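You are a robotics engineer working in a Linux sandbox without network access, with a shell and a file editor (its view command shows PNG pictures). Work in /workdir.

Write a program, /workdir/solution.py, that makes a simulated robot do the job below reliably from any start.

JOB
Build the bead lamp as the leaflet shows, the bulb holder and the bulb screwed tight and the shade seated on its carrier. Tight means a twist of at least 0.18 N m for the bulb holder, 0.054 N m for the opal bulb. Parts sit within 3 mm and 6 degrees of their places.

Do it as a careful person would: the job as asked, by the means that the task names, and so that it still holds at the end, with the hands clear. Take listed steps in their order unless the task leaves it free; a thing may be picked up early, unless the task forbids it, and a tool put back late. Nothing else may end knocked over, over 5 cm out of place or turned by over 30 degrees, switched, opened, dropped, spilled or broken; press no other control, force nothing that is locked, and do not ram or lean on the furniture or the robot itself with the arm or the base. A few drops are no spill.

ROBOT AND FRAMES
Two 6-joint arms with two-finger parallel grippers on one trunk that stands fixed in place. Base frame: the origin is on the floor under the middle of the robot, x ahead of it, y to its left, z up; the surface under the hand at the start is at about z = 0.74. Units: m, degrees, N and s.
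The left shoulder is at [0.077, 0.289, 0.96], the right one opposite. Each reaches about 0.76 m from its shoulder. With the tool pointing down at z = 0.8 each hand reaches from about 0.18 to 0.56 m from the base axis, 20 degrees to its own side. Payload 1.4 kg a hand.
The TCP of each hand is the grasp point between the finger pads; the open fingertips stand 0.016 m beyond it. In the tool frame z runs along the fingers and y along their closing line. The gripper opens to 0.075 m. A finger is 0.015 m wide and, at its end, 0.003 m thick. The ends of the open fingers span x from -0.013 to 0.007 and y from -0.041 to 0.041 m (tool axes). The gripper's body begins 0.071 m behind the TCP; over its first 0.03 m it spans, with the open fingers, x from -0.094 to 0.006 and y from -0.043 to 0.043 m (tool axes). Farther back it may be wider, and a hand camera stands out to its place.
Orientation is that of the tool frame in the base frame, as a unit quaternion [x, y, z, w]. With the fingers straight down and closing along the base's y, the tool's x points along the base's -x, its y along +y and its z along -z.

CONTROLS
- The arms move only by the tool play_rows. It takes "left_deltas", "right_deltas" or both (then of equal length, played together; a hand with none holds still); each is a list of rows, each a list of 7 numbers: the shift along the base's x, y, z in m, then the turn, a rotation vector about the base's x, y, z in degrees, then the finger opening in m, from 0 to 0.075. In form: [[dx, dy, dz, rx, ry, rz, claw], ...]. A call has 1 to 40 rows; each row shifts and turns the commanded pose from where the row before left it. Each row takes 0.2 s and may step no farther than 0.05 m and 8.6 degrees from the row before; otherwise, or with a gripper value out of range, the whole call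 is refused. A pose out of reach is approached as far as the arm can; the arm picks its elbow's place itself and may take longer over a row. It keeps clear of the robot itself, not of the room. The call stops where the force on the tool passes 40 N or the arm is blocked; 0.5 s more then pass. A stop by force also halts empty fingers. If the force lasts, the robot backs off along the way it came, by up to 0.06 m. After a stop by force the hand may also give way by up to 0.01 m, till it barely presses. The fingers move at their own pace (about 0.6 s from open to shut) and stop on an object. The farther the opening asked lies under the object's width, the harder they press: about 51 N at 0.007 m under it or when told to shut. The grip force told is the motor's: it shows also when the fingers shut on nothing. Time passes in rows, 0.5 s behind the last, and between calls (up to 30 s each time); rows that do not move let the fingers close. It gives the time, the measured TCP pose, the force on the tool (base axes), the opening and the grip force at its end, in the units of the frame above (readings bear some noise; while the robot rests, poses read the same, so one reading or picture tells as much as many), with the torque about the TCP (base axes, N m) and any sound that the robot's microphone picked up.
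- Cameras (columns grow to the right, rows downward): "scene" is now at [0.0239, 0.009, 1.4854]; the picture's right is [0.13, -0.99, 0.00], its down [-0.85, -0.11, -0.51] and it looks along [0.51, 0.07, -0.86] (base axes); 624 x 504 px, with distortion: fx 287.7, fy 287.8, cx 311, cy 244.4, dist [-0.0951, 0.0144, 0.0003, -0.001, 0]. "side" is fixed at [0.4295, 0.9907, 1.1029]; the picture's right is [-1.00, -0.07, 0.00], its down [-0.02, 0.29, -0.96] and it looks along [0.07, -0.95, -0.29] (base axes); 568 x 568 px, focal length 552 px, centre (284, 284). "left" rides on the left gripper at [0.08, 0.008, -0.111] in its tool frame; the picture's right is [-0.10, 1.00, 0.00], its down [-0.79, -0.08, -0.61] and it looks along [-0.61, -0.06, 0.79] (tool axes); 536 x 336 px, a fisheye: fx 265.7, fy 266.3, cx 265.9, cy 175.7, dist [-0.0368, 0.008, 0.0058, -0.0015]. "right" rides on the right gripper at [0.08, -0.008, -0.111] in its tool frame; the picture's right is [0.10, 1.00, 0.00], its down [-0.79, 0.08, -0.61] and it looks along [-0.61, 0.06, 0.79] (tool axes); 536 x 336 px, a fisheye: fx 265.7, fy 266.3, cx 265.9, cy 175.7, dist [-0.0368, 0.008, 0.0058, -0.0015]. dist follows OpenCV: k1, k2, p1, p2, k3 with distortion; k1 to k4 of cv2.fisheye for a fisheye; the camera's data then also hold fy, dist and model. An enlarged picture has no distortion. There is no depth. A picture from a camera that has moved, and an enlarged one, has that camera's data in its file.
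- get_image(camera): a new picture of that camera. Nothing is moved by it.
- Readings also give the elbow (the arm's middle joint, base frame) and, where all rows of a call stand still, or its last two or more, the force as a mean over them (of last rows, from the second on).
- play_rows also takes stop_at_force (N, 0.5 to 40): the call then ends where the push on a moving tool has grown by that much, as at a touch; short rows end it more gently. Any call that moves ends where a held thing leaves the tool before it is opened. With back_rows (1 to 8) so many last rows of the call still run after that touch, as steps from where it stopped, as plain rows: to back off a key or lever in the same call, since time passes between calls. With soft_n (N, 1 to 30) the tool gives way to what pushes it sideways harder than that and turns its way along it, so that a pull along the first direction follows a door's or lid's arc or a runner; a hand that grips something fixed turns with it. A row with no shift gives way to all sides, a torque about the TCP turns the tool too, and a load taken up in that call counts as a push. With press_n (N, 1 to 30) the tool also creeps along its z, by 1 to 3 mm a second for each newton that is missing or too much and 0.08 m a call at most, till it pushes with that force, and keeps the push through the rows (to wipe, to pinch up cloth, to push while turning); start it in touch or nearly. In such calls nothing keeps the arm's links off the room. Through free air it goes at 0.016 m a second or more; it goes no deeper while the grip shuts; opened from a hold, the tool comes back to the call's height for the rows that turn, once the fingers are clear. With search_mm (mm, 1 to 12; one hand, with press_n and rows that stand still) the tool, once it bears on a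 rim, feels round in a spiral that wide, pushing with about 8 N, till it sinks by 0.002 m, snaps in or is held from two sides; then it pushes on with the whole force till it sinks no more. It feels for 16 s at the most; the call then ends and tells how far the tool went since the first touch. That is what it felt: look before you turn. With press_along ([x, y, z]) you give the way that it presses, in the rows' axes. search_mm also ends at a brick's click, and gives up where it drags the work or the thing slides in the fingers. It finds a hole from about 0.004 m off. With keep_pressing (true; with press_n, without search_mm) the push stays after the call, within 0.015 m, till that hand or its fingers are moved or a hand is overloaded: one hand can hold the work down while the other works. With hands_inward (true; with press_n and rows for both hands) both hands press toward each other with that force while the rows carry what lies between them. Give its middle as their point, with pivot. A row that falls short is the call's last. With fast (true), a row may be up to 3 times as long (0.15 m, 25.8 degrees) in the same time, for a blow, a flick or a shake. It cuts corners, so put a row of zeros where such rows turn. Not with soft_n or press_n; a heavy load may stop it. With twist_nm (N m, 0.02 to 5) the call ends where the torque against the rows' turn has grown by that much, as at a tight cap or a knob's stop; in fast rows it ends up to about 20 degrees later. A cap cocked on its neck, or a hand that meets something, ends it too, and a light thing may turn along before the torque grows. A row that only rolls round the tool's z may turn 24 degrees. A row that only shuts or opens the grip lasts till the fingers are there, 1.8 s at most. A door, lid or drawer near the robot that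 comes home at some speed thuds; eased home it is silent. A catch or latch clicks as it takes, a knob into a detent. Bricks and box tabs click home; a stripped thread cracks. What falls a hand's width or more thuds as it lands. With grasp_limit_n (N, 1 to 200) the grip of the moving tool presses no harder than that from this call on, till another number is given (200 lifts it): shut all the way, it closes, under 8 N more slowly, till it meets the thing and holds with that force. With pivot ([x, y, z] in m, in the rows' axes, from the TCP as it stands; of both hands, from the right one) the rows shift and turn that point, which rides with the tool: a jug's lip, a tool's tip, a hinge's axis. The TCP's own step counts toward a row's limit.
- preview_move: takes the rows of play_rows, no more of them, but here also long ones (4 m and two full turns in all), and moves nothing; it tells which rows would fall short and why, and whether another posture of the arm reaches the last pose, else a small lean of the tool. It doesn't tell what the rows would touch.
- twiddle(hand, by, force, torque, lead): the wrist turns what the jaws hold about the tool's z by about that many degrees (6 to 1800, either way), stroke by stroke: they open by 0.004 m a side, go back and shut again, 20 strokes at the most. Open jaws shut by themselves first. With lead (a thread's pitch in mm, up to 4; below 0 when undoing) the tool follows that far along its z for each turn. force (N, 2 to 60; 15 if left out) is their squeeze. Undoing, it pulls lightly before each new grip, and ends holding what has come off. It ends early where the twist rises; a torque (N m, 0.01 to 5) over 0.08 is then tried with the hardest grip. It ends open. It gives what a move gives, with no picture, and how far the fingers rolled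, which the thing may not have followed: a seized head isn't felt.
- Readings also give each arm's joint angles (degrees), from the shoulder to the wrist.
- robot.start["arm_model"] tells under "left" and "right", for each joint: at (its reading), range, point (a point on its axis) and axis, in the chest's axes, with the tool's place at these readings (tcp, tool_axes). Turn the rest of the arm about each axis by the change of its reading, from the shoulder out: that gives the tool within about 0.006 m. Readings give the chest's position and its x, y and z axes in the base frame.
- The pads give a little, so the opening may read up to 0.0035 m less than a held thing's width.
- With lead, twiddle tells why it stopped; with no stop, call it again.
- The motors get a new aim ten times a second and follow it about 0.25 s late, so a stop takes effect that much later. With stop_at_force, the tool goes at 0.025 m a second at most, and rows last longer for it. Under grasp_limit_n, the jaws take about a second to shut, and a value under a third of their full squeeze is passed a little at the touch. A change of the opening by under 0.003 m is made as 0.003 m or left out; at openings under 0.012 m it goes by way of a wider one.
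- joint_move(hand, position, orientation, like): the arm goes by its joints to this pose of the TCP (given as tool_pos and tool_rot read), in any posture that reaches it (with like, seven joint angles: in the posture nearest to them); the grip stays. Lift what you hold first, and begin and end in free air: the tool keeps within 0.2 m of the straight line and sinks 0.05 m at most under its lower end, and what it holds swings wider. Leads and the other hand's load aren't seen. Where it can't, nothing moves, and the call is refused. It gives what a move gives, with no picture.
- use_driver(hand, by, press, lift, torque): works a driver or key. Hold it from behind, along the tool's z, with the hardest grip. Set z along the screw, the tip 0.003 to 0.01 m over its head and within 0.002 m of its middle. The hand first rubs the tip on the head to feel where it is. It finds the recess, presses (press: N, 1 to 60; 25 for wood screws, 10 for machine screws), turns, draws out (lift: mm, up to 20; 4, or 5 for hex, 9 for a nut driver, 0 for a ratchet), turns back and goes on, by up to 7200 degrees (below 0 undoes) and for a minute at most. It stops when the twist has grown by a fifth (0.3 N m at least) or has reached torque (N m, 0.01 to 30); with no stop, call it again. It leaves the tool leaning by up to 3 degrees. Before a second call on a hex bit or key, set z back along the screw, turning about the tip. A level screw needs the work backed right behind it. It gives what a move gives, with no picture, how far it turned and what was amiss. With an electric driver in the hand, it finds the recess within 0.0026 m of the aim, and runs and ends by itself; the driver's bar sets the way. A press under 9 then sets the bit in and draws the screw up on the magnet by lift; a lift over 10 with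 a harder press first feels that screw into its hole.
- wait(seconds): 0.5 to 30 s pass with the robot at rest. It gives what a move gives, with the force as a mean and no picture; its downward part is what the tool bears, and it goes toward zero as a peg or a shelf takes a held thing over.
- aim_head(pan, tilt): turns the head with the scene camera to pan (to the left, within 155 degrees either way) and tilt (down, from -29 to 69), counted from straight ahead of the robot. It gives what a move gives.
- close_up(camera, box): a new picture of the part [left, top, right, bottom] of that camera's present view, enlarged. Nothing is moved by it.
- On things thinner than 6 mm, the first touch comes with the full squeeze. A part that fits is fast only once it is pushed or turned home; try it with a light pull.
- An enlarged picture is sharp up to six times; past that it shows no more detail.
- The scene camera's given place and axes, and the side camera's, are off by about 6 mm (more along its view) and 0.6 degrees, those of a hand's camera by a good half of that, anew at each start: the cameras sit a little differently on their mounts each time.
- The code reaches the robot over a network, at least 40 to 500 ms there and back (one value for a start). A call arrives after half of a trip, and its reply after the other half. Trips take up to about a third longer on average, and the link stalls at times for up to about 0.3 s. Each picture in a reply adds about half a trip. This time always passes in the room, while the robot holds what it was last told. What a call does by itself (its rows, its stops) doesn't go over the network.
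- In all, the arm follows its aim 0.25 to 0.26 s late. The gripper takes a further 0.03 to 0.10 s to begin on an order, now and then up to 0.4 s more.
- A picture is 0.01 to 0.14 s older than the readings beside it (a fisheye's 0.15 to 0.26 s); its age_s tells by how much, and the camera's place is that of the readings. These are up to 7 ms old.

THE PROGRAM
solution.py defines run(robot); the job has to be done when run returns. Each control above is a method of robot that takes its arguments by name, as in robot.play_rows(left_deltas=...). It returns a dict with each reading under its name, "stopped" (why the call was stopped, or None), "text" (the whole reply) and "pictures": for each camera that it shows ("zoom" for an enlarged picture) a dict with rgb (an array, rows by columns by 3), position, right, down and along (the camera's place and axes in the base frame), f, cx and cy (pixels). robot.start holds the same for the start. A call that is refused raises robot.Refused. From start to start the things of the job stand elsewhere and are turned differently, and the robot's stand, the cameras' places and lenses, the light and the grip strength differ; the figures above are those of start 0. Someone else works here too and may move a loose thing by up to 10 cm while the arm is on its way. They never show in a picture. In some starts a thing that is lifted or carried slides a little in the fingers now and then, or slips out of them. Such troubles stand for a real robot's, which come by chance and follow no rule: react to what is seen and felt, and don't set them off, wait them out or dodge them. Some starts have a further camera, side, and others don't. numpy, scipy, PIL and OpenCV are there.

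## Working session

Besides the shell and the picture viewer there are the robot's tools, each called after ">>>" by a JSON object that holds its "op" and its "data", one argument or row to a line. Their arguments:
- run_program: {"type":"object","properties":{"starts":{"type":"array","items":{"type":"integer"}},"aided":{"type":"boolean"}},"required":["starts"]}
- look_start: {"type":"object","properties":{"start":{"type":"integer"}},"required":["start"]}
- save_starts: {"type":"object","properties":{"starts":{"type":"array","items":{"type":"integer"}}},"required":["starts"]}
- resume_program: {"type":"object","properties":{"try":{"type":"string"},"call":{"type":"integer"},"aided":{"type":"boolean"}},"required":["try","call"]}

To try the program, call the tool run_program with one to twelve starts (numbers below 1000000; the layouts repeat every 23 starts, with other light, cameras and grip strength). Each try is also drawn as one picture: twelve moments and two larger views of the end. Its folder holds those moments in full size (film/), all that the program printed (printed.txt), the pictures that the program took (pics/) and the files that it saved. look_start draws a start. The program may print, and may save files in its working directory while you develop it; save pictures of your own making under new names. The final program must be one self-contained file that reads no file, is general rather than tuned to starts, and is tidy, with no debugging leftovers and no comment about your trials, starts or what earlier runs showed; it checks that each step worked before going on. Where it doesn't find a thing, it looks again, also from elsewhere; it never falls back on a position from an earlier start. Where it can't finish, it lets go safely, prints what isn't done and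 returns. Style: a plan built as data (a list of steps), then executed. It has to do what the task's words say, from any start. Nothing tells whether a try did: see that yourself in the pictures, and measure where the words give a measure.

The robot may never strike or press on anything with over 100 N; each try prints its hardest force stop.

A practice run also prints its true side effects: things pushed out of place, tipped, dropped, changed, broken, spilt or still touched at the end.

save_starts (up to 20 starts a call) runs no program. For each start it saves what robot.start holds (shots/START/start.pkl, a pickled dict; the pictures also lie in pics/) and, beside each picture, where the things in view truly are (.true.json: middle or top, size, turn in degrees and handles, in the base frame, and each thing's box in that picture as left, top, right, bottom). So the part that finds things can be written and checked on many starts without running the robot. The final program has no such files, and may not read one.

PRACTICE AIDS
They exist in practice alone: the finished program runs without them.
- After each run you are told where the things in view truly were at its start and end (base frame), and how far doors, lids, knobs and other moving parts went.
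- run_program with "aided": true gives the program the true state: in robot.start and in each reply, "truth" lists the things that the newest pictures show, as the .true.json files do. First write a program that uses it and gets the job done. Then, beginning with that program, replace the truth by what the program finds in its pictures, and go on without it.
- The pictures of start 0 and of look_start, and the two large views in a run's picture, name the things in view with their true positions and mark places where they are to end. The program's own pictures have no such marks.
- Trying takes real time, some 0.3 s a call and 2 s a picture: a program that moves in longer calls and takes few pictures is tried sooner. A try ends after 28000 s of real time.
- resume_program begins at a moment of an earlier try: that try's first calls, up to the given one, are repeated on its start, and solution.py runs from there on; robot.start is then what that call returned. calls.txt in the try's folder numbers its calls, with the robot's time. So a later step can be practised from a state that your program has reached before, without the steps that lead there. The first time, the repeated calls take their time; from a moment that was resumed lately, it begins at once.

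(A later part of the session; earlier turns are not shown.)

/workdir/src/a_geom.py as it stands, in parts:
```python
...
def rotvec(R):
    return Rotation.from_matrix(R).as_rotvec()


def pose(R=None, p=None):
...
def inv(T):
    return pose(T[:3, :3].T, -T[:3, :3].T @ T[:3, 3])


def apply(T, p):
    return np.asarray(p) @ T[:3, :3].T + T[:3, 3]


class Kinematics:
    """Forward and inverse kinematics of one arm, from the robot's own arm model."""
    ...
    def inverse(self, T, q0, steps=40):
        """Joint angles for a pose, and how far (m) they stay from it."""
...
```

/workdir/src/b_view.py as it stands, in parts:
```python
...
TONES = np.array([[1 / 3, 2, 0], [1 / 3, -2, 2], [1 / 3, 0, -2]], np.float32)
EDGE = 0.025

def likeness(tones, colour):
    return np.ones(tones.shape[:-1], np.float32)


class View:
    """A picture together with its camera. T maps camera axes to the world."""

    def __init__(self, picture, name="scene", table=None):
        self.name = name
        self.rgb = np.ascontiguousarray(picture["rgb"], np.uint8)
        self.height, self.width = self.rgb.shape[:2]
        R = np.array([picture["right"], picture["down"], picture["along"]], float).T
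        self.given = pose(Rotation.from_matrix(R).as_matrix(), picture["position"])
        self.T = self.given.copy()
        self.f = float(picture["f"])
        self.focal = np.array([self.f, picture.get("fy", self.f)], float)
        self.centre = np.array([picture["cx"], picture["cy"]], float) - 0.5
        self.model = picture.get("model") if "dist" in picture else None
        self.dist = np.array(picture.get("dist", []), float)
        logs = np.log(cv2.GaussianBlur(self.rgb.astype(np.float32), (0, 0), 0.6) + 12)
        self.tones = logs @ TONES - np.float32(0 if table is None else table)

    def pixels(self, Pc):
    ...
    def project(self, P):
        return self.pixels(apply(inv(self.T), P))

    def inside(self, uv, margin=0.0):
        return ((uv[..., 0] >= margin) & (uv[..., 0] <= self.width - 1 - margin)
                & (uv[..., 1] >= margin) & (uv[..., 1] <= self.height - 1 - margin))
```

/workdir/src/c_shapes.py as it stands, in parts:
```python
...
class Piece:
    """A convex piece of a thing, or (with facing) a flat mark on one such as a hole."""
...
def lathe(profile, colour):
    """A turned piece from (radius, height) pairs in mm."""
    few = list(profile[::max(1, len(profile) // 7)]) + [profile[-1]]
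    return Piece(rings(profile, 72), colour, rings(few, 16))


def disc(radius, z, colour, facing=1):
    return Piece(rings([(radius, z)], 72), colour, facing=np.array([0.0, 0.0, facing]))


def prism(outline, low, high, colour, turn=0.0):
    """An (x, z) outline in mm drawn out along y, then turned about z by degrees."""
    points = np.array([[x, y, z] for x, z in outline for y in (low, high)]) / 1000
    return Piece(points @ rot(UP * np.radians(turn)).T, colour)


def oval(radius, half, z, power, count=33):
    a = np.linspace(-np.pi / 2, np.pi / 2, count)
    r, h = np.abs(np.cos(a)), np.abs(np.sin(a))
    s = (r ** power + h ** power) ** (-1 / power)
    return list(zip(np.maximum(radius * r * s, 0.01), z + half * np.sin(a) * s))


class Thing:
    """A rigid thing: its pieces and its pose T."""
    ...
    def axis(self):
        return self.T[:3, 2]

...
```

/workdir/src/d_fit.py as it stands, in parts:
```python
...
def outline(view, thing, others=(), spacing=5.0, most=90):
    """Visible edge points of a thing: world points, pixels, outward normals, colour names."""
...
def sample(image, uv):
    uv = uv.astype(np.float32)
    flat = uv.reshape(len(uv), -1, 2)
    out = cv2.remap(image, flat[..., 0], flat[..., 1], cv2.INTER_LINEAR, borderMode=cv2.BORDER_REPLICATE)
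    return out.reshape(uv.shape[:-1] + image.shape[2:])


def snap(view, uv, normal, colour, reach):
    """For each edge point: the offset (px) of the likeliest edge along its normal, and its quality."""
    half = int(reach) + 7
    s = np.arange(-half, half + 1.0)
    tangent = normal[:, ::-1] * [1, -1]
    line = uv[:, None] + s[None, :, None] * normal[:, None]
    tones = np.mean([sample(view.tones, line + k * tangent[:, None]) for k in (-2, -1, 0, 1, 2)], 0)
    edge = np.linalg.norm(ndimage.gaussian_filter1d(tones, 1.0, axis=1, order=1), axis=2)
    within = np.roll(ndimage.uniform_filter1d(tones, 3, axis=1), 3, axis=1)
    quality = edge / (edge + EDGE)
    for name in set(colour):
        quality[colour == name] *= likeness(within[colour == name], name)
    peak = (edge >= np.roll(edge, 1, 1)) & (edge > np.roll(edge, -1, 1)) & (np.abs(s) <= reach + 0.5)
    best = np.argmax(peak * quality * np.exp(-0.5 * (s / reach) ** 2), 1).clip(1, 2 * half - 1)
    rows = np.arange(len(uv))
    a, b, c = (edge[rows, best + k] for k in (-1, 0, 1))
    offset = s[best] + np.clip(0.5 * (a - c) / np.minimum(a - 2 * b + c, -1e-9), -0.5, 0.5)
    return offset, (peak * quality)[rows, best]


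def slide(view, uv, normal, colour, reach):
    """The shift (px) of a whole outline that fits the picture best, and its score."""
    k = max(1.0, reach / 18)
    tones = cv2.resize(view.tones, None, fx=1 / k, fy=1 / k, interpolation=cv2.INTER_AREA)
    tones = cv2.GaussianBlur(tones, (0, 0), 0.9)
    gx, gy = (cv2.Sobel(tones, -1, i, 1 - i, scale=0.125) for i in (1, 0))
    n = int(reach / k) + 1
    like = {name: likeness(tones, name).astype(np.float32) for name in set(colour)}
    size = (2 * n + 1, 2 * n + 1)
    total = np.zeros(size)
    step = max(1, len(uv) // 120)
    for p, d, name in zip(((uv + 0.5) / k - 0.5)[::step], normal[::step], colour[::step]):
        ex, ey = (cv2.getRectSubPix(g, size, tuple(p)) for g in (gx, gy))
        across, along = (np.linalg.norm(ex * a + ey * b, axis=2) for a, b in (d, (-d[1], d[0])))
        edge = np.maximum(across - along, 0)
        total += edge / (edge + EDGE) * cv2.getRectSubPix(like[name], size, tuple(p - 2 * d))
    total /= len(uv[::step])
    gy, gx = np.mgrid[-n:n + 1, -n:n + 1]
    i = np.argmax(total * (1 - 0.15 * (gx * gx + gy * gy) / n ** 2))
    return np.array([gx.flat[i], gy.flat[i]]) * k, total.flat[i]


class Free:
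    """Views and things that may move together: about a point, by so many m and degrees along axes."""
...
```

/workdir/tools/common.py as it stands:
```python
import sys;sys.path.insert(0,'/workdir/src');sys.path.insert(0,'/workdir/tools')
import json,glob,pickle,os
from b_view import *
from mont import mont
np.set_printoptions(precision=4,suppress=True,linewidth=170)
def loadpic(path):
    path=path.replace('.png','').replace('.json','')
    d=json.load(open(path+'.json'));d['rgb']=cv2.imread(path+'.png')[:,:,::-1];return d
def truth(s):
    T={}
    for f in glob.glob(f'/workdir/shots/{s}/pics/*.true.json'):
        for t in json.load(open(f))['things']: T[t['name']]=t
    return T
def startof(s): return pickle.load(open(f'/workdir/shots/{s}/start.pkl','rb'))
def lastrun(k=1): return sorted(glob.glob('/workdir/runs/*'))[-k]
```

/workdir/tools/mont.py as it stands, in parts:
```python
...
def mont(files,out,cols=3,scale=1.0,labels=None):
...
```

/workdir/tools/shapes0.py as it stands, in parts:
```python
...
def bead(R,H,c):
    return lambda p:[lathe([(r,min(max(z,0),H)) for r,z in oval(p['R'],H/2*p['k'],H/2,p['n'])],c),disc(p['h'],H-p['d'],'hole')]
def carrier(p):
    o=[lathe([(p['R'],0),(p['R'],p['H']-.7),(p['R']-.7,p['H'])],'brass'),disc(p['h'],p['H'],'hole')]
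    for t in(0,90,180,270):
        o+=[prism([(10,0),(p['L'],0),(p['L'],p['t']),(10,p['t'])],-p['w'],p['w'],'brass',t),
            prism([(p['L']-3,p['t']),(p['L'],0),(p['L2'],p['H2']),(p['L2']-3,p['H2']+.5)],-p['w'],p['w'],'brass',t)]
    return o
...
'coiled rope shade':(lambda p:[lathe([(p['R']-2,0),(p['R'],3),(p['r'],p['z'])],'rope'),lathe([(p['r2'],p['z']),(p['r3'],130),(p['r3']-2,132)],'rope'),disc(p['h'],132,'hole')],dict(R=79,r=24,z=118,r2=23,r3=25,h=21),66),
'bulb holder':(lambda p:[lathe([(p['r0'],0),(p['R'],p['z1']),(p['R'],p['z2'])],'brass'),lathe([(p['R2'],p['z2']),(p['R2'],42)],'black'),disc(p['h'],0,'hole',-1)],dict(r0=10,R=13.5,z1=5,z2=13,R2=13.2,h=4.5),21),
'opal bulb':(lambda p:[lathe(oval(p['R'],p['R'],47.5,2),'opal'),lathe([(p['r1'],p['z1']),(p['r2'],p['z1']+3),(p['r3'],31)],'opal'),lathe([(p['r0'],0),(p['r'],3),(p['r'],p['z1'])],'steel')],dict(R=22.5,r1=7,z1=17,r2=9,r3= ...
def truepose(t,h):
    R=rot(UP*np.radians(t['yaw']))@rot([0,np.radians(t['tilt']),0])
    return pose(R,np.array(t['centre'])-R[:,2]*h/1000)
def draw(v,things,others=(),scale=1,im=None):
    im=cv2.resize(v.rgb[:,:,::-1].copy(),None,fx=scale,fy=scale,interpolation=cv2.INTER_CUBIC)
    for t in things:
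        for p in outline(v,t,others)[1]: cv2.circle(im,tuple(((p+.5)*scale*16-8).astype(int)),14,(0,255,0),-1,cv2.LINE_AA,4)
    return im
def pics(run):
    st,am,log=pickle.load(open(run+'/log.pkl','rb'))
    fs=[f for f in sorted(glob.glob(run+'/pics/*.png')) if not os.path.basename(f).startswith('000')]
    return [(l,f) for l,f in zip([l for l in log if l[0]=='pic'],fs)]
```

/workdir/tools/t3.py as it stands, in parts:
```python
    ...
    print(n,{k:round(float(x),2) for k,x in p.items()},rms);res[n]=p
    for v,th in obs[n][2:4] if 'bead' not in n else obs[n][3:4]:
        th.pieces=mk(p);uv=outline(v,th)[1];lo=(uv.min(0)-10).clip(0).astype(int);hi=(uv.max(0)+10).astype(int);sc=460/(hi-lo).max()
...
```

View /workdir/view/a.png

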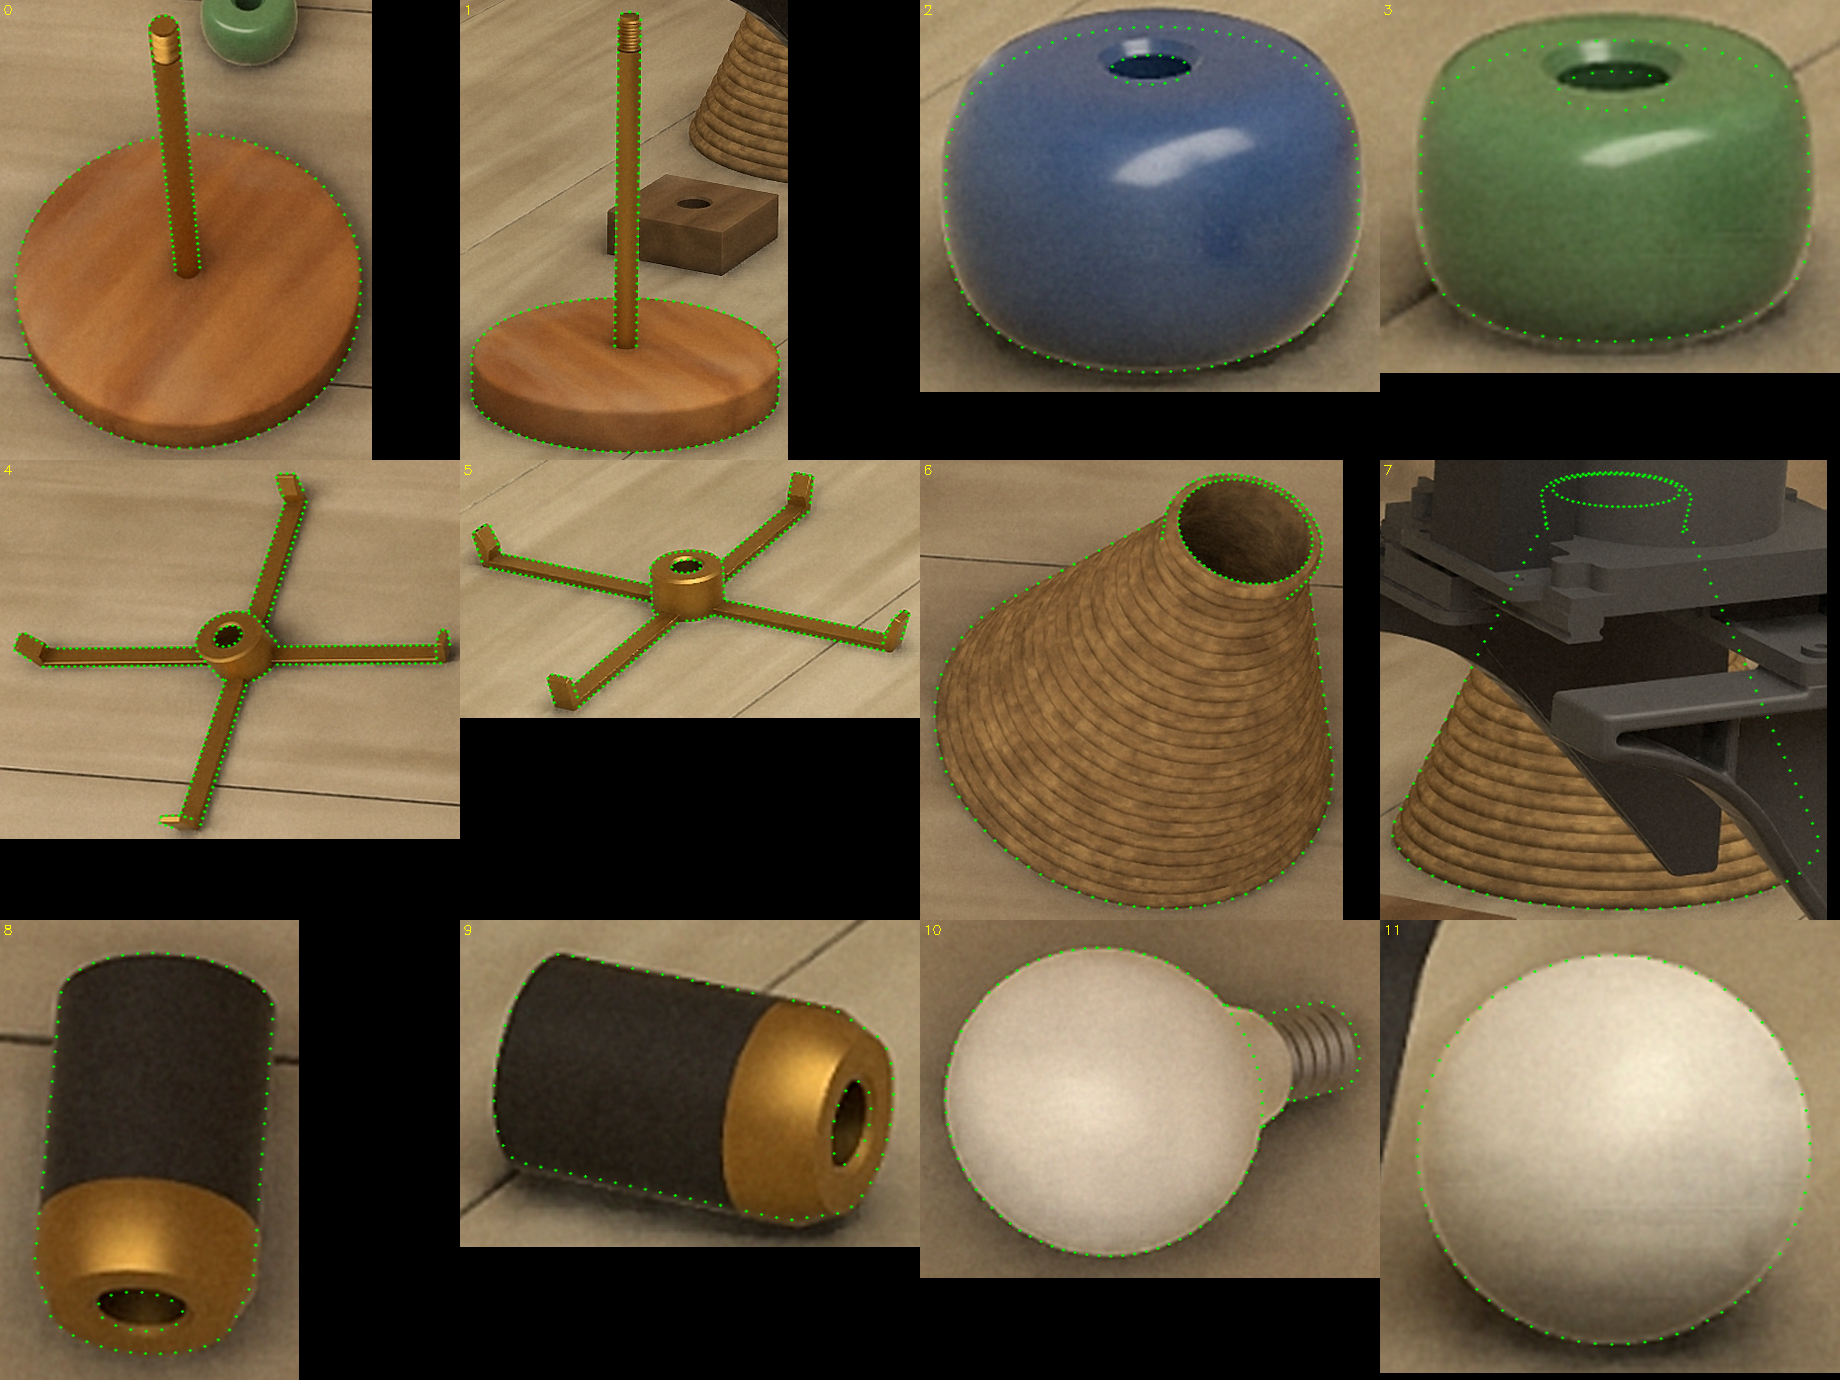

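```bash
cd /workdir; python3 - <<'E'
t=open('src/b_view.py').read()
t=t.replace('''        logs = np.log(cv2.GaussianBlur(self.rgb.astype(np.float32), (0, 0), 0.6) + 12)
        self.tones = logs @ TONES - np.float32(0 if table is None else table)
''','''        self.image = cv2.GaussianBlur(self.rgb.astype(np.float32), (0, 0), 0.6) + 12
        self.table = np.zeros(3, np.float32) if table is None else table

    def tones(self, colours):
        """Colours of this picture as tones, counted from the table's."""
        return np.log(colours) @ TONES - self.table
''')
open('src/b_view.py','w').write(t)
t=open('src/d_fit.py').read()
a=t.index("    tones = np.mean([sample");b=t.index("    quality = edge / (edge + EDGE)")
t=t[:a]+'''    colours = np.mean([sample(view.image, line + k * tangent[:, None]) for k in (-2, -1, 0, 1, 2)], 0)
    slope = ndimage.gaussian_filter1d(colours, 1.0, axis=1, order=1)
    edge = np.linalg.norm(slope / colours.mean(1, keepdims=True) @ TONES, axis=2)
    within = view.tones(np.roll(ndimage.uniform_filter1d(colours, 3, axis=1), 3, axis=1))
'''+t[b:]
t=t.replace('''    tones = cv2.resize(view.tones, None, fx=1 / k, fy=1 / k, interpolation=cv2.INTER_AREA)
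    tones = cv2.GaussianBlur(tones, (0, 0), 0.9)
''','''    small = cv2.resize(view.image, None, fx=1 / k, fy=1 / k, interpolation=cv2.INTER_AREA)
    tones = view.tones(cv2.GaussianBlur(small, (0, 0), 0.9))
''')
open('src/d_fit.py','w').write(t)
t=open('tools/shapes0.py').read()
a=t.index("    return lambda p:[lathe([(r,min");b=t.index("def carrier")
t=t[:a]+'''    tt=np.sin(np.linspace(-np.pi/2,np.pi/2,33))
    return lambda p:[lathe([(p['R']*(1-p['k']*t*t-p['k2']*(1-np.sqrt(1-min(abs(t),1)**p['n']))),H/2*(1+t)) for t in tt],c),disc(p['h'],H-p['d'],'hole')]
'''+t[b:]
import re
for R,c in((29,'blue'),(26,'cream'),(23,'red'),(20,'green')):
    t=re.sub(r"'%s'\),dict\(.*?\)"%c,"'%s'),dict(R=%.1f,n=4,k=0.08,k2=0.3,h=5.5,d=1.5)"%(c,R-.3),t)
t=t.replace("[lathe([(p['r0'],0),(p['R'],p['z1']),(p['R'],p['z2'])],'brass'),lathe([(p['R2'],p['z2']),(p['R2'],42)],'black'),disc(p['h'],0,'hole',-1)],dict(r0=10,R=13.5,z1=5,z2=13,R2=13.2,h=4.5)","[lathe([(p['r0'],0),(p['R'],p['z1']),(p['R'],p['z2'])],'brass'),lathe([(p['R2'],p['z2']),(p['R2'],42)],'black'),disc(p['h'],p['d'],'hole',-1)],dict(r0=10.5,R=13.5,z1=5,z2=13,R2=13.2,h=5,d=.5)")
open('tools/shapes0.py','w').write(t)
t=open('tools/t3.py').read()
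t=t.replace("k=='k'","k[0]=='k'").replace("obs[n][2:4] if 'bead' not in n else obs[n][3:4]","obs[n][2:4] if 'bead' in n else []").replace("460/","360/")
open('tools/t3.py','w').write(t)
E
rm view/a.png; timeout 550 python3 tools/t3.py | sed 's/np.float64//g'
```

```text
weighted lamp foot {'R': 65.78, 'H': 20.89, 'c': 3.14, 'r': 4.77} [(0.04), (0.05), (0.05), (0.09)]
blue lamp bead {'R': 28.35, 'n': 6.19, 'k': 0.17, 'k2': 0.22, 'h': 5.45, 'd': 1.25} [(0.11), (0.05), (0.16), (0.07)]
cream lamp bead {'R': 25.87, 'n': 4.69, 'k': 0.14, 'k2': 0.25, 'h': 5.44, 'd': 1.16} [(0.04), (0.07), (0.03), (0.05)]
red lamp bead {'R': 22.51, 'n': 6.68, 'k': 0.15, 'k2': 0.21, 'h': 5.44, 'd': 1.76} [(0.16), (0.08), (0.18), (0.08)]
green lamp bead {'R': 19.44, 'n': 3.86, 'k': 0.11, 'k2': 0.16, 'h': 5.57, 'd': 1.96} [(0.16), (0.14), (0.12), (0.09)]
brass shade carrier {'R': 12.96, 'H': 15.15, 'h': 5.25, 'L': 82.82, 't': 2.54, 'w': 3.84, 'L2': 86.97, 'H2': 12.63} [(0.04), (0.07), (0.04), (0.03)]
coiled rope shade {'R': 77.27, 'r': 26.63, 'z': 116.43, 'r2': 22.55, 'r3': 26.69, 'h': 22.64} [(0.09), (0.42), (0.07), (0.22)]
bulb holder {'r0': 11.03, 'R': 13.17, 'z1': 5.88, 'z2': 6.97, 'R2': 13.09, 'h': 5.33, 'd': 0.92} [(0.05), (0.1), (0.06), (0.06)]
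opal bulb {'R': 22.39, 'r1': 7.04, 'z1': 16.73, 'r2': 8.92, 'r3': 12.42, 'r0': 3.48, 'r': 6.64} [(0.06), (0.06), (0.05), (0.04)]
```

View /workdir/view/a.png

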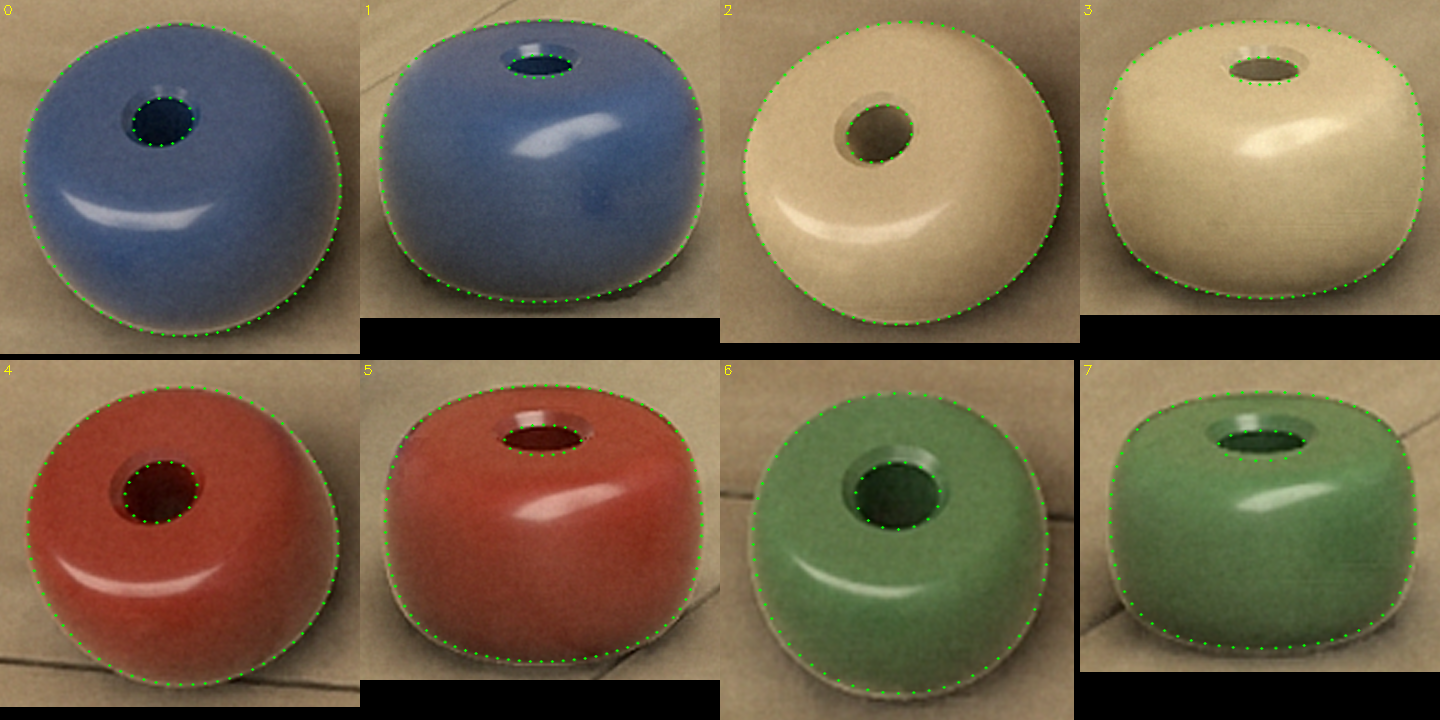

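```bash
cd /workdir; cat >> src/c_shapes.py <<'E'


def bead(colour, radius, height):
    t = np.sin(np.linspace(-np.pi / 2, np.pi / 2, 29))
    r = (radius - 0.2) * (0.75 - 0.14 * t * t + 0.25 * np.sqrt(1 - np.abs(t) ** 4.7))
    return [lathe(list(zip(r, height / 2 * (1 + t))), colour),
            disc(5.45, height - 1.5, "hole"), disc(5.45, 1.5, "hole", -1)]


def carrier():
    pieces = [lathe([(13, 0), (13, 14.4), (12.3, 15.1)], "brass"), disc(5.3, 14.9, "hole")]
    for turn in (0, 90, 180, 270):
        pieces += [prism([(10, 0), (82.8, 0), (82.8, 2.6), (10, 2.6)], -3.9, 3.9, "brass", turn),
                   prism([(79.8, 2.6), (82.8, 0), (87, 12.6), (84, 13.1)], -3.9, 3.9, "brass", turn)]
    return pieces


# Each part stands on its z = 0, with z along its axis.
SHAPES = {
    "foot": [lathe([(64.8, 0), (65.8, 1), (65.8, 17), (64.3, 18.5)], "foot"),
             lathe([(4.85, 18), (4.85, 169), (3.9, 170)], "brass")],
    "blue": bead("blue", 29, 38),
    "cream": bead("cream", 26, 33),
    "red": bead("red", 23, 29),
    "green": bead("green", 20, 24),
    "carrier": carrier(),
    "holder": [lathe([(10.3, 0), (13.3, 5.9), (13.3, 13)], "brass"),
               lathe([(13.1, 13), (13.1, 42)], "black"), disc(5.3, 0.9, "hole", -1)],
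    "bulb": [lathe(oval(22.4, 22.4, 47.5, 2), "opal"), lathe([(7, 16.8), (8.9, 19.8), (12.4, 31)], "opal"),
             lathe([(3.5, 0), (6.7, 3), (6.7, 16.8)], "steel")],
    "shade": [lathe([(75.3, 0), (77.3, 3), (26.6, 116.4)], "rope"),
              lathe([(24, 116.4), (26.7, 130), (24.7, 132)], "rope"), disc(22.6, 132, "hole")],
    "block": [prism([(-30, 0), (30, 0), (30, 22), (-30, 22)], -30, 30, "walnut"), disc(7.5, 22, "hole")],
}
E
cat > tools/hand0.py <<'E'
from shapes0 import *
NAMES={'weighted lamp foot':'foot','blue lamp bead':'blue','cream lamp bead':'cream','red lamp bead':'red','green lamp bead':'green','brass shade carrier':'carrier','coiled rope shade':'shade','bulb holder':'holder','opal bulb':'bulb','drilled bulb block':'block'}
HH=dict(foot=85,blue=19,cream=16.5,red=14.5,green=12,carrier=8,shade=66,holder=21,bulb=35,block=11)
def truethings(T,skip=('holder','bulb')):
    return {NAMES[n]:Thing(NAMES[n],SHAPES[NAMES[n]],truepose(t,HH[NAMES[n]])) for n,t in T.items() if n in NAMES and NAMES[n] not in skip}
def toolT(r,s): return pose(Rotation.from_quat(r[s+'_tool_rot']).as_matrix(),r[s+'_tool_pos'])
def fingers(op,tb=14):
    o=[]
    for s in(1,-1):
        pts=[[x,s*(op*500+y),z] for x,z,t in((7,16,3),(-8,16,3),(-38,-25,3),(-66,-51,3),(-66,-62,tb),(7,-62,tb)) for y in(0,t)]
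        o.append(Piece(np.array(pts)/1000,'robot'))
    return o
E
cat > tools/t4.py <<'E'
from hand0 import *
ims=[]
for s,h in((18,'left'),(5,'right')):
    l,f=[x for x in pics(f'/workdir/runs/005_start{s}') if x[0][1]==h and x[0][2]=='full'][0]
    v=View(loadpic(f));g=Thing('hand',fingers(0.075),toolT(l[4],h))
    ims.append(draw(v,[g],scale=1.7))
mont(ims,'/workdir/view/a.png',2,1)
E
python3 tools/t4.py
```

```text
Traceback (most recent call last):
  File "/workdir/tools/t4.py", line 5, in <module>
    v=View(loadpic(f));g=Thing('hand',fingers(0.075),toolT(l[4],h))
                                                     ~~~~~^^^^^^^^
  File "/workdir/tools/hand0.py", line 6, in toolT
    def toolT(r,s): return pose(Rotation.from_quat(r[s+'_tool_rot']).as_matrix(),r[s+'_tool_pos'])
                                                   ~^^^^^^^^^^^^^^^
KeyError: 'left_tool_rot'
```

View /workdir/view/a.png

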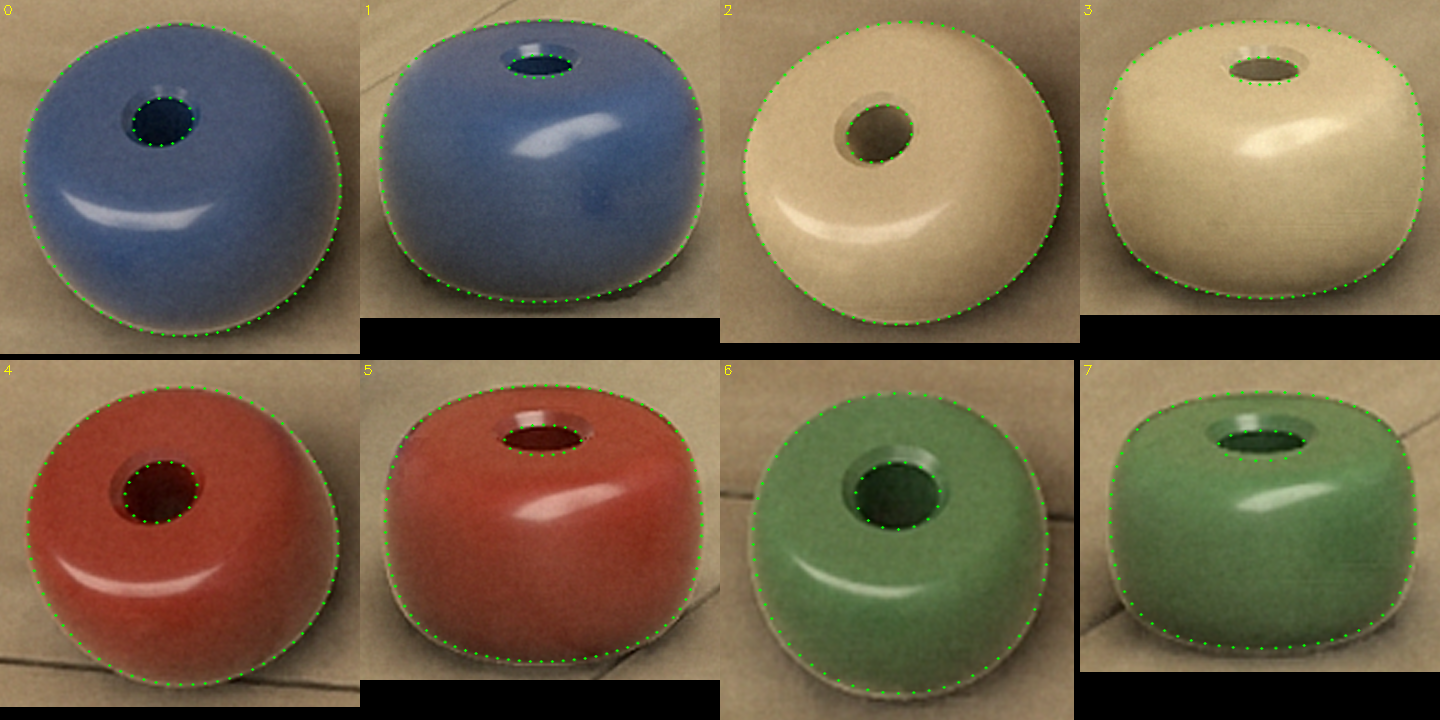

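```bash
cd /workdir; cat >> tools/hand0.py <<'E'
def mount(s,h):
    d=startof(s);return inv(toolT(d,h))@View(d['pictures'][h]).T
def tablecol(v):
    X,Y=np.meshgrid(np.arange(.32,.62,.01),np.arange(-.45,.6,.01))
    P=np.c_[X.ravel(),Y.ravel(),0*X.ravel()+.74];uv=v.project(P);ok=v.inside(uv,10)&(apply(inv(v.T),P)[:,2]>0.05)
    t=np.log(sample(v.image,uv[ok]))@TONES;t=t[(t[:,0]>np.percentile(t[:,0],80)-.45)]
    return np.median(t,0).astype(np.float32)
E
sed -i "s/toolT(l\[4\],h)/v.T@inv(mount(s,h))/" tools/t4.py; rm view/a.png; python3 tools/t4.py
cat > tools/t5.py <<'E'
from hand0 import *
S={}
def gather(v,ths):
    for th in ths:
        P,uv,nr,col=outline(v,th,ths)
        if len(P)<8: continue
        off,q=snap(v,uv,nr,col,2.5);ok=(q>.4)&(abs(off)<1.5)
        if ok.mean()<.5: continue
        t=v.tones(sample(v.image,uv+nr*(off[:,None]-3)))
        for c in set(col): S.setdefault(c,[]).append(t[ok&(col==c)])
res,AZ=pickle.load(open('tools/shapes.pkl','rb'))
for s in (5,18):
    T=truth(s)
    for n in('bulb holder','opal bulb'): T[n]['yaw']=AZ[s,n]
    for l,f in pics(f'/workdir/runs/005_start{s}'):
        if l[1] not in('scene','side'): continue
        v=View(loadpic(f))
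        if l[2]=='full': tab=tablecol(v);continue
        if l[2] not in NAMES: continue
        v.table=tab;ths=truethings(T,());th=ths[NAMES[l[2]]]
        fit([(v,th)],[Free([v],v.T[:3,3],0.002,[.6,.6,.3],v.T[:3,:3]),Free([th],th.centre,0,[0,0,5])],search=0.016);gather(v,[th])
for s in range(23):
    d=startof(s);o=''
    for c in('scene','left','right'):
        v=View(d['pictures'][c]);v.table=tablecol(v);o+=str(v.table.round(2))
    if s%3==0: print(s,o)
    v=View(d['pictures']['scene']);v.table=tablecol(v);ths=list(truethings(truth(s)).values())
    fit([(v,t) for t in ths],[Free([v],v.T[:3,3],0.005,.6)],ths,search=0.014)
    for th in ths:
        if th.name=='block':
            t=v.tones(sample(v.image,v.project(apply(th.T,np.array([[.02,0,.022],[0,.02,.022],[-.02,0,.022]])))));S.setdefault('walnut',[]).append(t)
        if th.name in('blue','red','green','cream'):
            t=v.tones(sample(v.image,v.project(apply(th.T,np.array([[.013,0,1],[0,.013,1],[-.013,0,1]])*[1,1,th.middle[2]*2]))));S.setdefault(th.name+' top',[]).append(t)
for c,x in S.items():
    x=np.vstack(x);print('%-10s'%c,len(x),*[np.percentile(x[:,k],[5,25,50,75,95]).round(2) for k in range(3)])
E
python3 tools/t5.py
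```

```text
0 [4.96 0.26 0.53][4.96 0.35 0.54][4.92 0.25 0.54]
3 [4.94 0.28 0.56][4.86 0.36 0.59][4.82 0.33 0.59]
6 [4.98 0.32 0.58][4.9  0.28 0.56][4.98 0.28 0.55]
9 [4.92 0.23 0.5 ][5.16 0.37 0.58][4.97 0.27 0.54]
12 [4.9  0.21 0.48][4.86 0.3  0.53][4.73 0.24 0.5 ]
15 [4.98 0.21 0.47][5.09 0.26 0.51][5.11 0.22 0.48]
18 [4.99 0.32 0.53][4.88 0.17 0.43][4.9  0.12 0.48]
21 [4.71 0.33 0.56][4.94 0.27 0.54][4.81 0.29 0.51]
brass      1429 [-0.97 -0.81 -0.67 -0.57 -0.3 ] [0.29 0.44 0.47 0.51 0.75] [0.73 0.99 1.12 1.27 1.57]
foot       309 [-1.03 -0.91 -0.68 -0.4  -0.23] [0.44 0.54 0.6  0.64 0.68] [0.37 0.49 0.62 0.73 0.82]
blue       271 [-0.85 -0.41 -0.34 -0.28 -0.21] [-0.47 -0.24 -0.13 -0.06 -0.02] [-0.88 -0.71 -0.37 -0.21 -0.12]
hole       419 [-1.77 -1.5  -1.23 -0.86 -0.5 ] [-1.07 -0.01  0.24  0.42  1.88] [-1.25  0.09  0.33  0.47  1.14]
cream      339 [-0.61 -0.3  -0.03  0.15  0.21] [-0.03  0.01  0.04  0.08  0.12] [0.03 0.06 0.1  0.16 0.21]
red        314 [-0.98 -0.57 -0.5  -0.45 -0.4 ] [0.33 0.53 0.72 1.06 1.26] [-0.04  0.02  0.05  0.11  0.2 ]
green      210 [-0.88 -0.54 -0.4  -0.35 -0.26] [-0.7  -0.57 -0.42 -0.35 -0.13] [0.1  0.22 0.28 0.36 0.41]
rope       317 [-0.99 -0.66 -0.5  -0.39 -0.28] [-0.1   0.24  0.27  0.31  0.38] [-0.28  0.35  0.4   0.47  0.57]
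black      165 [-1.34 -1.12 -1.07 -0.99 -0.82] [-0.04  0.    0.04  0.07  0.11] [-0.18 -0.07 -0.01  0.03  0.11]
opal       298 [-0.63 -0.08  0.08  0.21  0.31] [-0.1  -0.08 -0.05 -0.    0.04] [-0.23 -0.18 -0.13 -0.04  0.05]
steel      49 [-0.59 -0.49 -0.44 -0.39 -0.33] [0.01 0.03 0.06 0.09 0.14] [-0.02  0.04  0.07  0.1   0.12]
blue top   69 [-0.43 -0.41 -0.39 -0.35 -0.31] [-0.69 -0.66 -0.63 -0.58 -0.53] [-1.09 -1.07 -1.04 -1.01 -0.95]
cream top  69 [-1.11  0.14  0.22  0.26  0.33] [-0.14 -0.04 -0.03 -0.01  0.  ] [-0.33 -0.02  0.    0.02  0.05]
red top    69 [-1.09 -0.56 -0.53 -0.47 -0.4 ] [-0.09  1.03  1.18  1.25  1.35] [-0.27 -0.08  0.02  0.07  0.1 ]
green top  69 [-0.62 -0.31 -0.27 -0.21 -0.15] [-0.75 -0.7  -0.64 -0.54 -0.29] [-0.13  0.25  0.28  0.32  0.34]
walnut     60 [-0.92 -0.8  -0.69 -0.63 -0.56] [-0.16 -0.09  0.31  0.34  0.36] [-0.35 -0.26  0.3   0.35  0.38]
```

View /workdir/view/a.png

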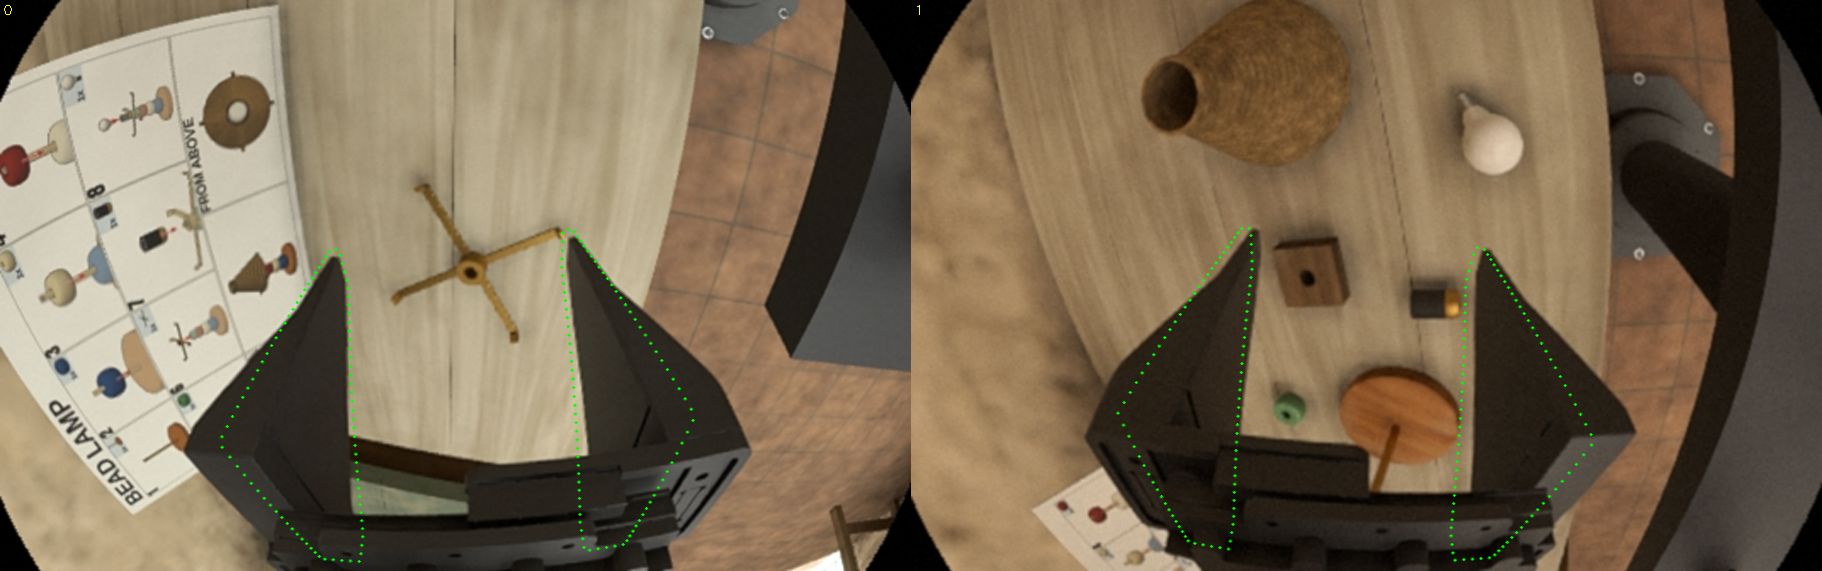

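```bash
cd /workdir; python3 - <<'E'
t=open('src/b_view.py').read()
a=t.index("def likeness");b=t.index("class View")
t=t[:a].rstrip()+'''
# The range of each colour's tones, counted from the table's, just inside its outline.
COLOURS = {
    "brass": ((-1.1, 0.3, 0.7), (0.1, 0.8, 1.7)),
    "foot": ((-1.1, 0.42, 0.35), (0.0, 0.75, 0.85)),
    "blue": ((-1.0, -1.0, -1.4), (0.0, -0.1, -0.35)),
    "cream": ((-0.4, -0.08, -0.05), (0.6, 0.12, 0.22)),
    "red": ((-1.1, 0.5, -0.15), (-0.1, 1.6, 0.22)),
    "green": ((-1.0, -0.95, 0.05), (0.1, -0.28, 0.45)),
    "rope": ((-1.0, 0.18, 0.28), (-0.1, 0.42, 0.6)),
    "walnut": ((-1.3, 0.2, 0.15), (-0.35, 0.48, 0.45)),
    "black": ((-1.7, -0.08, -0.2), (-0.7, 0.15, 0.12)),
    "opal": ((-0.4, -0.15, -0.32), (0.7, 0.05, 0.03)),
    "steel": ((-0.9, -0.1, -0.15), (0.1, 0.15, 0.15)),
    "hole": ((-2.5, -1.5, -1.5), (-0.4, 2.0, 1.5)),
    "robot": ((-2.0, -0.3, -0.55), (-0.6, 0.08, 0.0)),
}


def likeness(tones, colour):
    """How well tones suit a colour, from 0 to 1."""
    low, high = np.float32(COLOURS[colour])
    excess = np.maximum(np.maximum(low - tones, tones - high), 0) / np.float32([0.25, 0.12, 0.16])
    return np.exp(-0.5 * (excess ** 2).sum(-1))


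'''+t[b:]
open('src/b_view.py','w').write(t)
t=open('tools/hand0.py').read().replace("tb=14","tb=23")
open('tools/hand0.py','w').write(t)
E
cat > tools/t6.py <<'E'
from hand0 import *
import time
res,AZ=pickle.load(open('tools/shapes.pkl','rb'))
out=[];ims=[];t0=time.time()
for s in (5,18):
    T=truth(s);K={h:Kinematics(startof(s),h) for h in('left','right')};MT={h:mount(s,h) for h in K}
    for n in('bulb holder','opal bulb'): T[n]['yaw']=AZ[s,n]
    ths=list(truethings(T,('holder',)).values())
    run=f'/workdir/runs/005_start{s}';st,am,log=pickle.load(open(run+'/log.pkl','rb'));PF={l[3]:f for l,f in pics(run)}
    prev={}
    for i,l in enumerate(log):
        if l[0]=='move':
            h=l[1];q=np.radians(l[3][h+'_joint angles'])[Kinematics.JOINTS];dq=q-prev.get(h,q);prev[h]=q;mv=l
        if l[0]=='pic' and l[1] in K and l[2]=='full':
            vs=[View(loadpic(PF[l[3]])),View(loadpic(PF[l[3]+1]))]
            for v in vs: v.table=tablecol(vs[0])
            Tr=v.given@inv(MT[h]);g=Thing('hand',fingers(0.075),Tr)
            fr=Free(vs+[g],Tr[:3,3],0.008,4,Tr[:3,:3])
            r=fit([(vs[0],t) for t in ths],[fr],ths+[g],search=0.04,reaches=(0.008,0.004))
            r=fit([(v,t) for t in ths for v in vs],[fr],ths+[g],reaches=(0.004,0.002,0.001))
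            q,_=K[h].inverse(Tr,q)
            D=inv(Tr)@g.T;good=[x for x in r if x[0]>.5]
            sd=np.sqrt(np.diag(fr.cov))
            if s==18: print(s,h,np.degrees(q).round().astype(int),np.sign(dq).astype(int),'tool',(D[:3,3]*1e3).round(1),np.degrees(rotvec(D[:3,:3])).round(1),len(good),sum(x[1]>0 for x in r),np.degrees(sd[3:].max()).round(2))
            out.append((s,h,q,dq,Tr,g.T.copy(),fr.cov,len(good),sum(x[1]>0 for x in r)))
            if len(out)%8==1: ims.append(draw(vs[0],ths,ths+[g]))
print(time.time()-t0)
pickle.dump(out,open('tools/handposes.pkl','wb'))
mont(ims[:6],'/workdir/view/a.png',3,1)
E
rm view/a.png; timeout 550 python3 tools/t6.py
```

```text
18 left [-15   4 104  62  86  78] [ 1  1 -1 -1 -1  1] tool [-1.9 -2.6 -0.8] [ 2.1 -0.3 -4.1] 5 5 0.2
18 left [ 37  19  86  51  96 -85] [ 1  1 -1 -1  1 -1] tool [-1.  -5.2 -0.2] [-1.6 -0.8 -4.1] 13 13 0.07
18 left [11 10 94 72 89 -9] [-1 -1  1  1 -1  1] tool [ 0.2 -3.9  1.4] [ 0.2 -2.3 -3.8] 13 14 0.07
18 left [ 59  -1 110  68 111 -65] [ 1 -1  1 -1  1 -1] tool [-4.6 -5.9  2.1] [-1.  -0.9 -4.6] 14 14 0.05
18 left [  4  -4 103  76  95  51] [-1 -1 -1  1 -1  1] tool [-1.1 -3.5  0.4] [ 1.7 -0.8 -4. ] 9 10 0.07
18 left [49 18 83 50 85 65] [ 1  1 -1 -1 -1  1] tool [ 3.4 -2.   2.4] [ 1.1 -1.4 -3.3] 10 11 0.08
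18 left [47 43 45 71 70 38] [-1  1 -1  1 -1 -1] tool [ 0.7 -6.   4.1] [ 0.4 -1.  -3.4] 9 10 0.11
18 left [15  0 99 76 88 81] [-1 -1  1  1  1  1] tool [ 0.7 -3.2  0.5] [ 1.8 -0.2 -3.7] 11 13 0.07
18 left [ -3  19  78  67  69 -50] [-1  1 -1 -1 -1 -1] tool [ 0.8 -2.4 -2. ] [-0.8 -2.1 -3.4] 13 13 0.06
18 left [ 16 -13 117  56  81  34] [ 1 -1  1 -1  1  1] tool [-0.1 -3.1 -0.9] [ 1.3 -1.7 -3.7] 15 16 0.07
18 left [ 14  36  49  84  75 -32] [-1  1 -1  1 -1 -1] tool [-0.6 -4.   0.4] [-0.5 -2.1 -3.4] 12 12 0.06
18 left [ 44  52  27  79  87 -15] [ 1  1 -1 -1  1  1] tool [-0.6 -6.   2.9] [-0.4 -1.4 -3.7] 8 8 0.1
18 left [  5  12  85  69  85 -25] [-1 -1  1 -1 -1 -1] tool [ 0.  -2.9 -0.1] [-0.2 -2.2 -3.7] 13 13 0.06
18 left [ 58  27  71  72  93 -32] [ 1  1 -1  1  1 -1] tool [-3.7 -7.1  4. ] [-0.7 -1.  -4. ] 8 8 0.08
18 right [ 33  17  88  70 107 -40] [ 1  1 -1 -1  1 -1] tool [10.1  1.7  0.4] [-0.5  2.   2.2] 6 9 0.16
18 right [ 45  21  79  77  77 -66] [ 1  1 -1  1 -1 -1] tool [14.1  4.  -5. ] [-1.6  2.4  3.4] 9 9 0.1
18 right [ 14 -12 110  62  98  26] [-1 -1  1 -1  1  1] tool [3.5 0.3 0.5] [1.6 1.8 2.1] 9 12 0.09
18 right [ 46   8 104  45 113   7] [ 1  1 -1 -1  1 -1] tool [ 9.1 -2.9  2. ] [1.6 2.  1.7] 10 14 0.07
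18 right [24  9 99 59 91  9] [-1  1 -1  1 -1  1] tool [ 4.7 -1.4 -1.7] [1.6 2.  2.3] 12 14 0.08
18 right [46 12 91 53 79 18] [ 1  1 -1 -1 -1  1] tool [ 6.8 -5.8 -2. ] [2.7 2.1 3.1] 14 16 0.07
18 right [ 23  25  71  64 108  41] [-1  1 -1  1  1  1] tool [2.1 0.  1. ] [2.2 1.6 1.7] 8 8 0.13
18 right [ 21 -17 116  64  86 -48] [-1 -1  1 -1 -1 -1] tool [10.4  2.8  0.6] [-0.8  1.8  2.5] 9 12 0.12
18 right [ 50  16  90  71  98 -34] [ 1  1 -1  1  1  1] tool [13.5 -1.1 -0.4] [-0.3  2.4  2.3] 12 14 0.09
18 right [ 51  36  59  83  75 -12] [ 1  1 -1  1 -1  1] tool [ 7.5 -4.3 -3.4] [1.3 3.  3.7] 11 13 0.09
18 right [ 53  23  81  71  96 -14] [ 1 -1  1 -1  1 -1] tool [11.6 -2.1  0.3] [0.8 2.8 2.7] 12 14 0.07
18 right [25 26 75 79 91 19] [-1  1 -1  1 -1  1] tool [ 2.  -0.7 -4. ] [2.2 1.6 2.5] 14 15 0.07
18 right [ 55  24  77  80 101 -63] [ 1 -1  1  1  1 -1] tool [13.7  4.2 -0.7] [-1.7  2.1  2.4] 11 13 0.07
18 right [ 51  45  52  62 105 -84] [-1  1 -1 -1  1 -1] tool [8.1 9.9 3.7] [-2.5  1.5  1.4] 9 12 0.08
25.017569541931152
```

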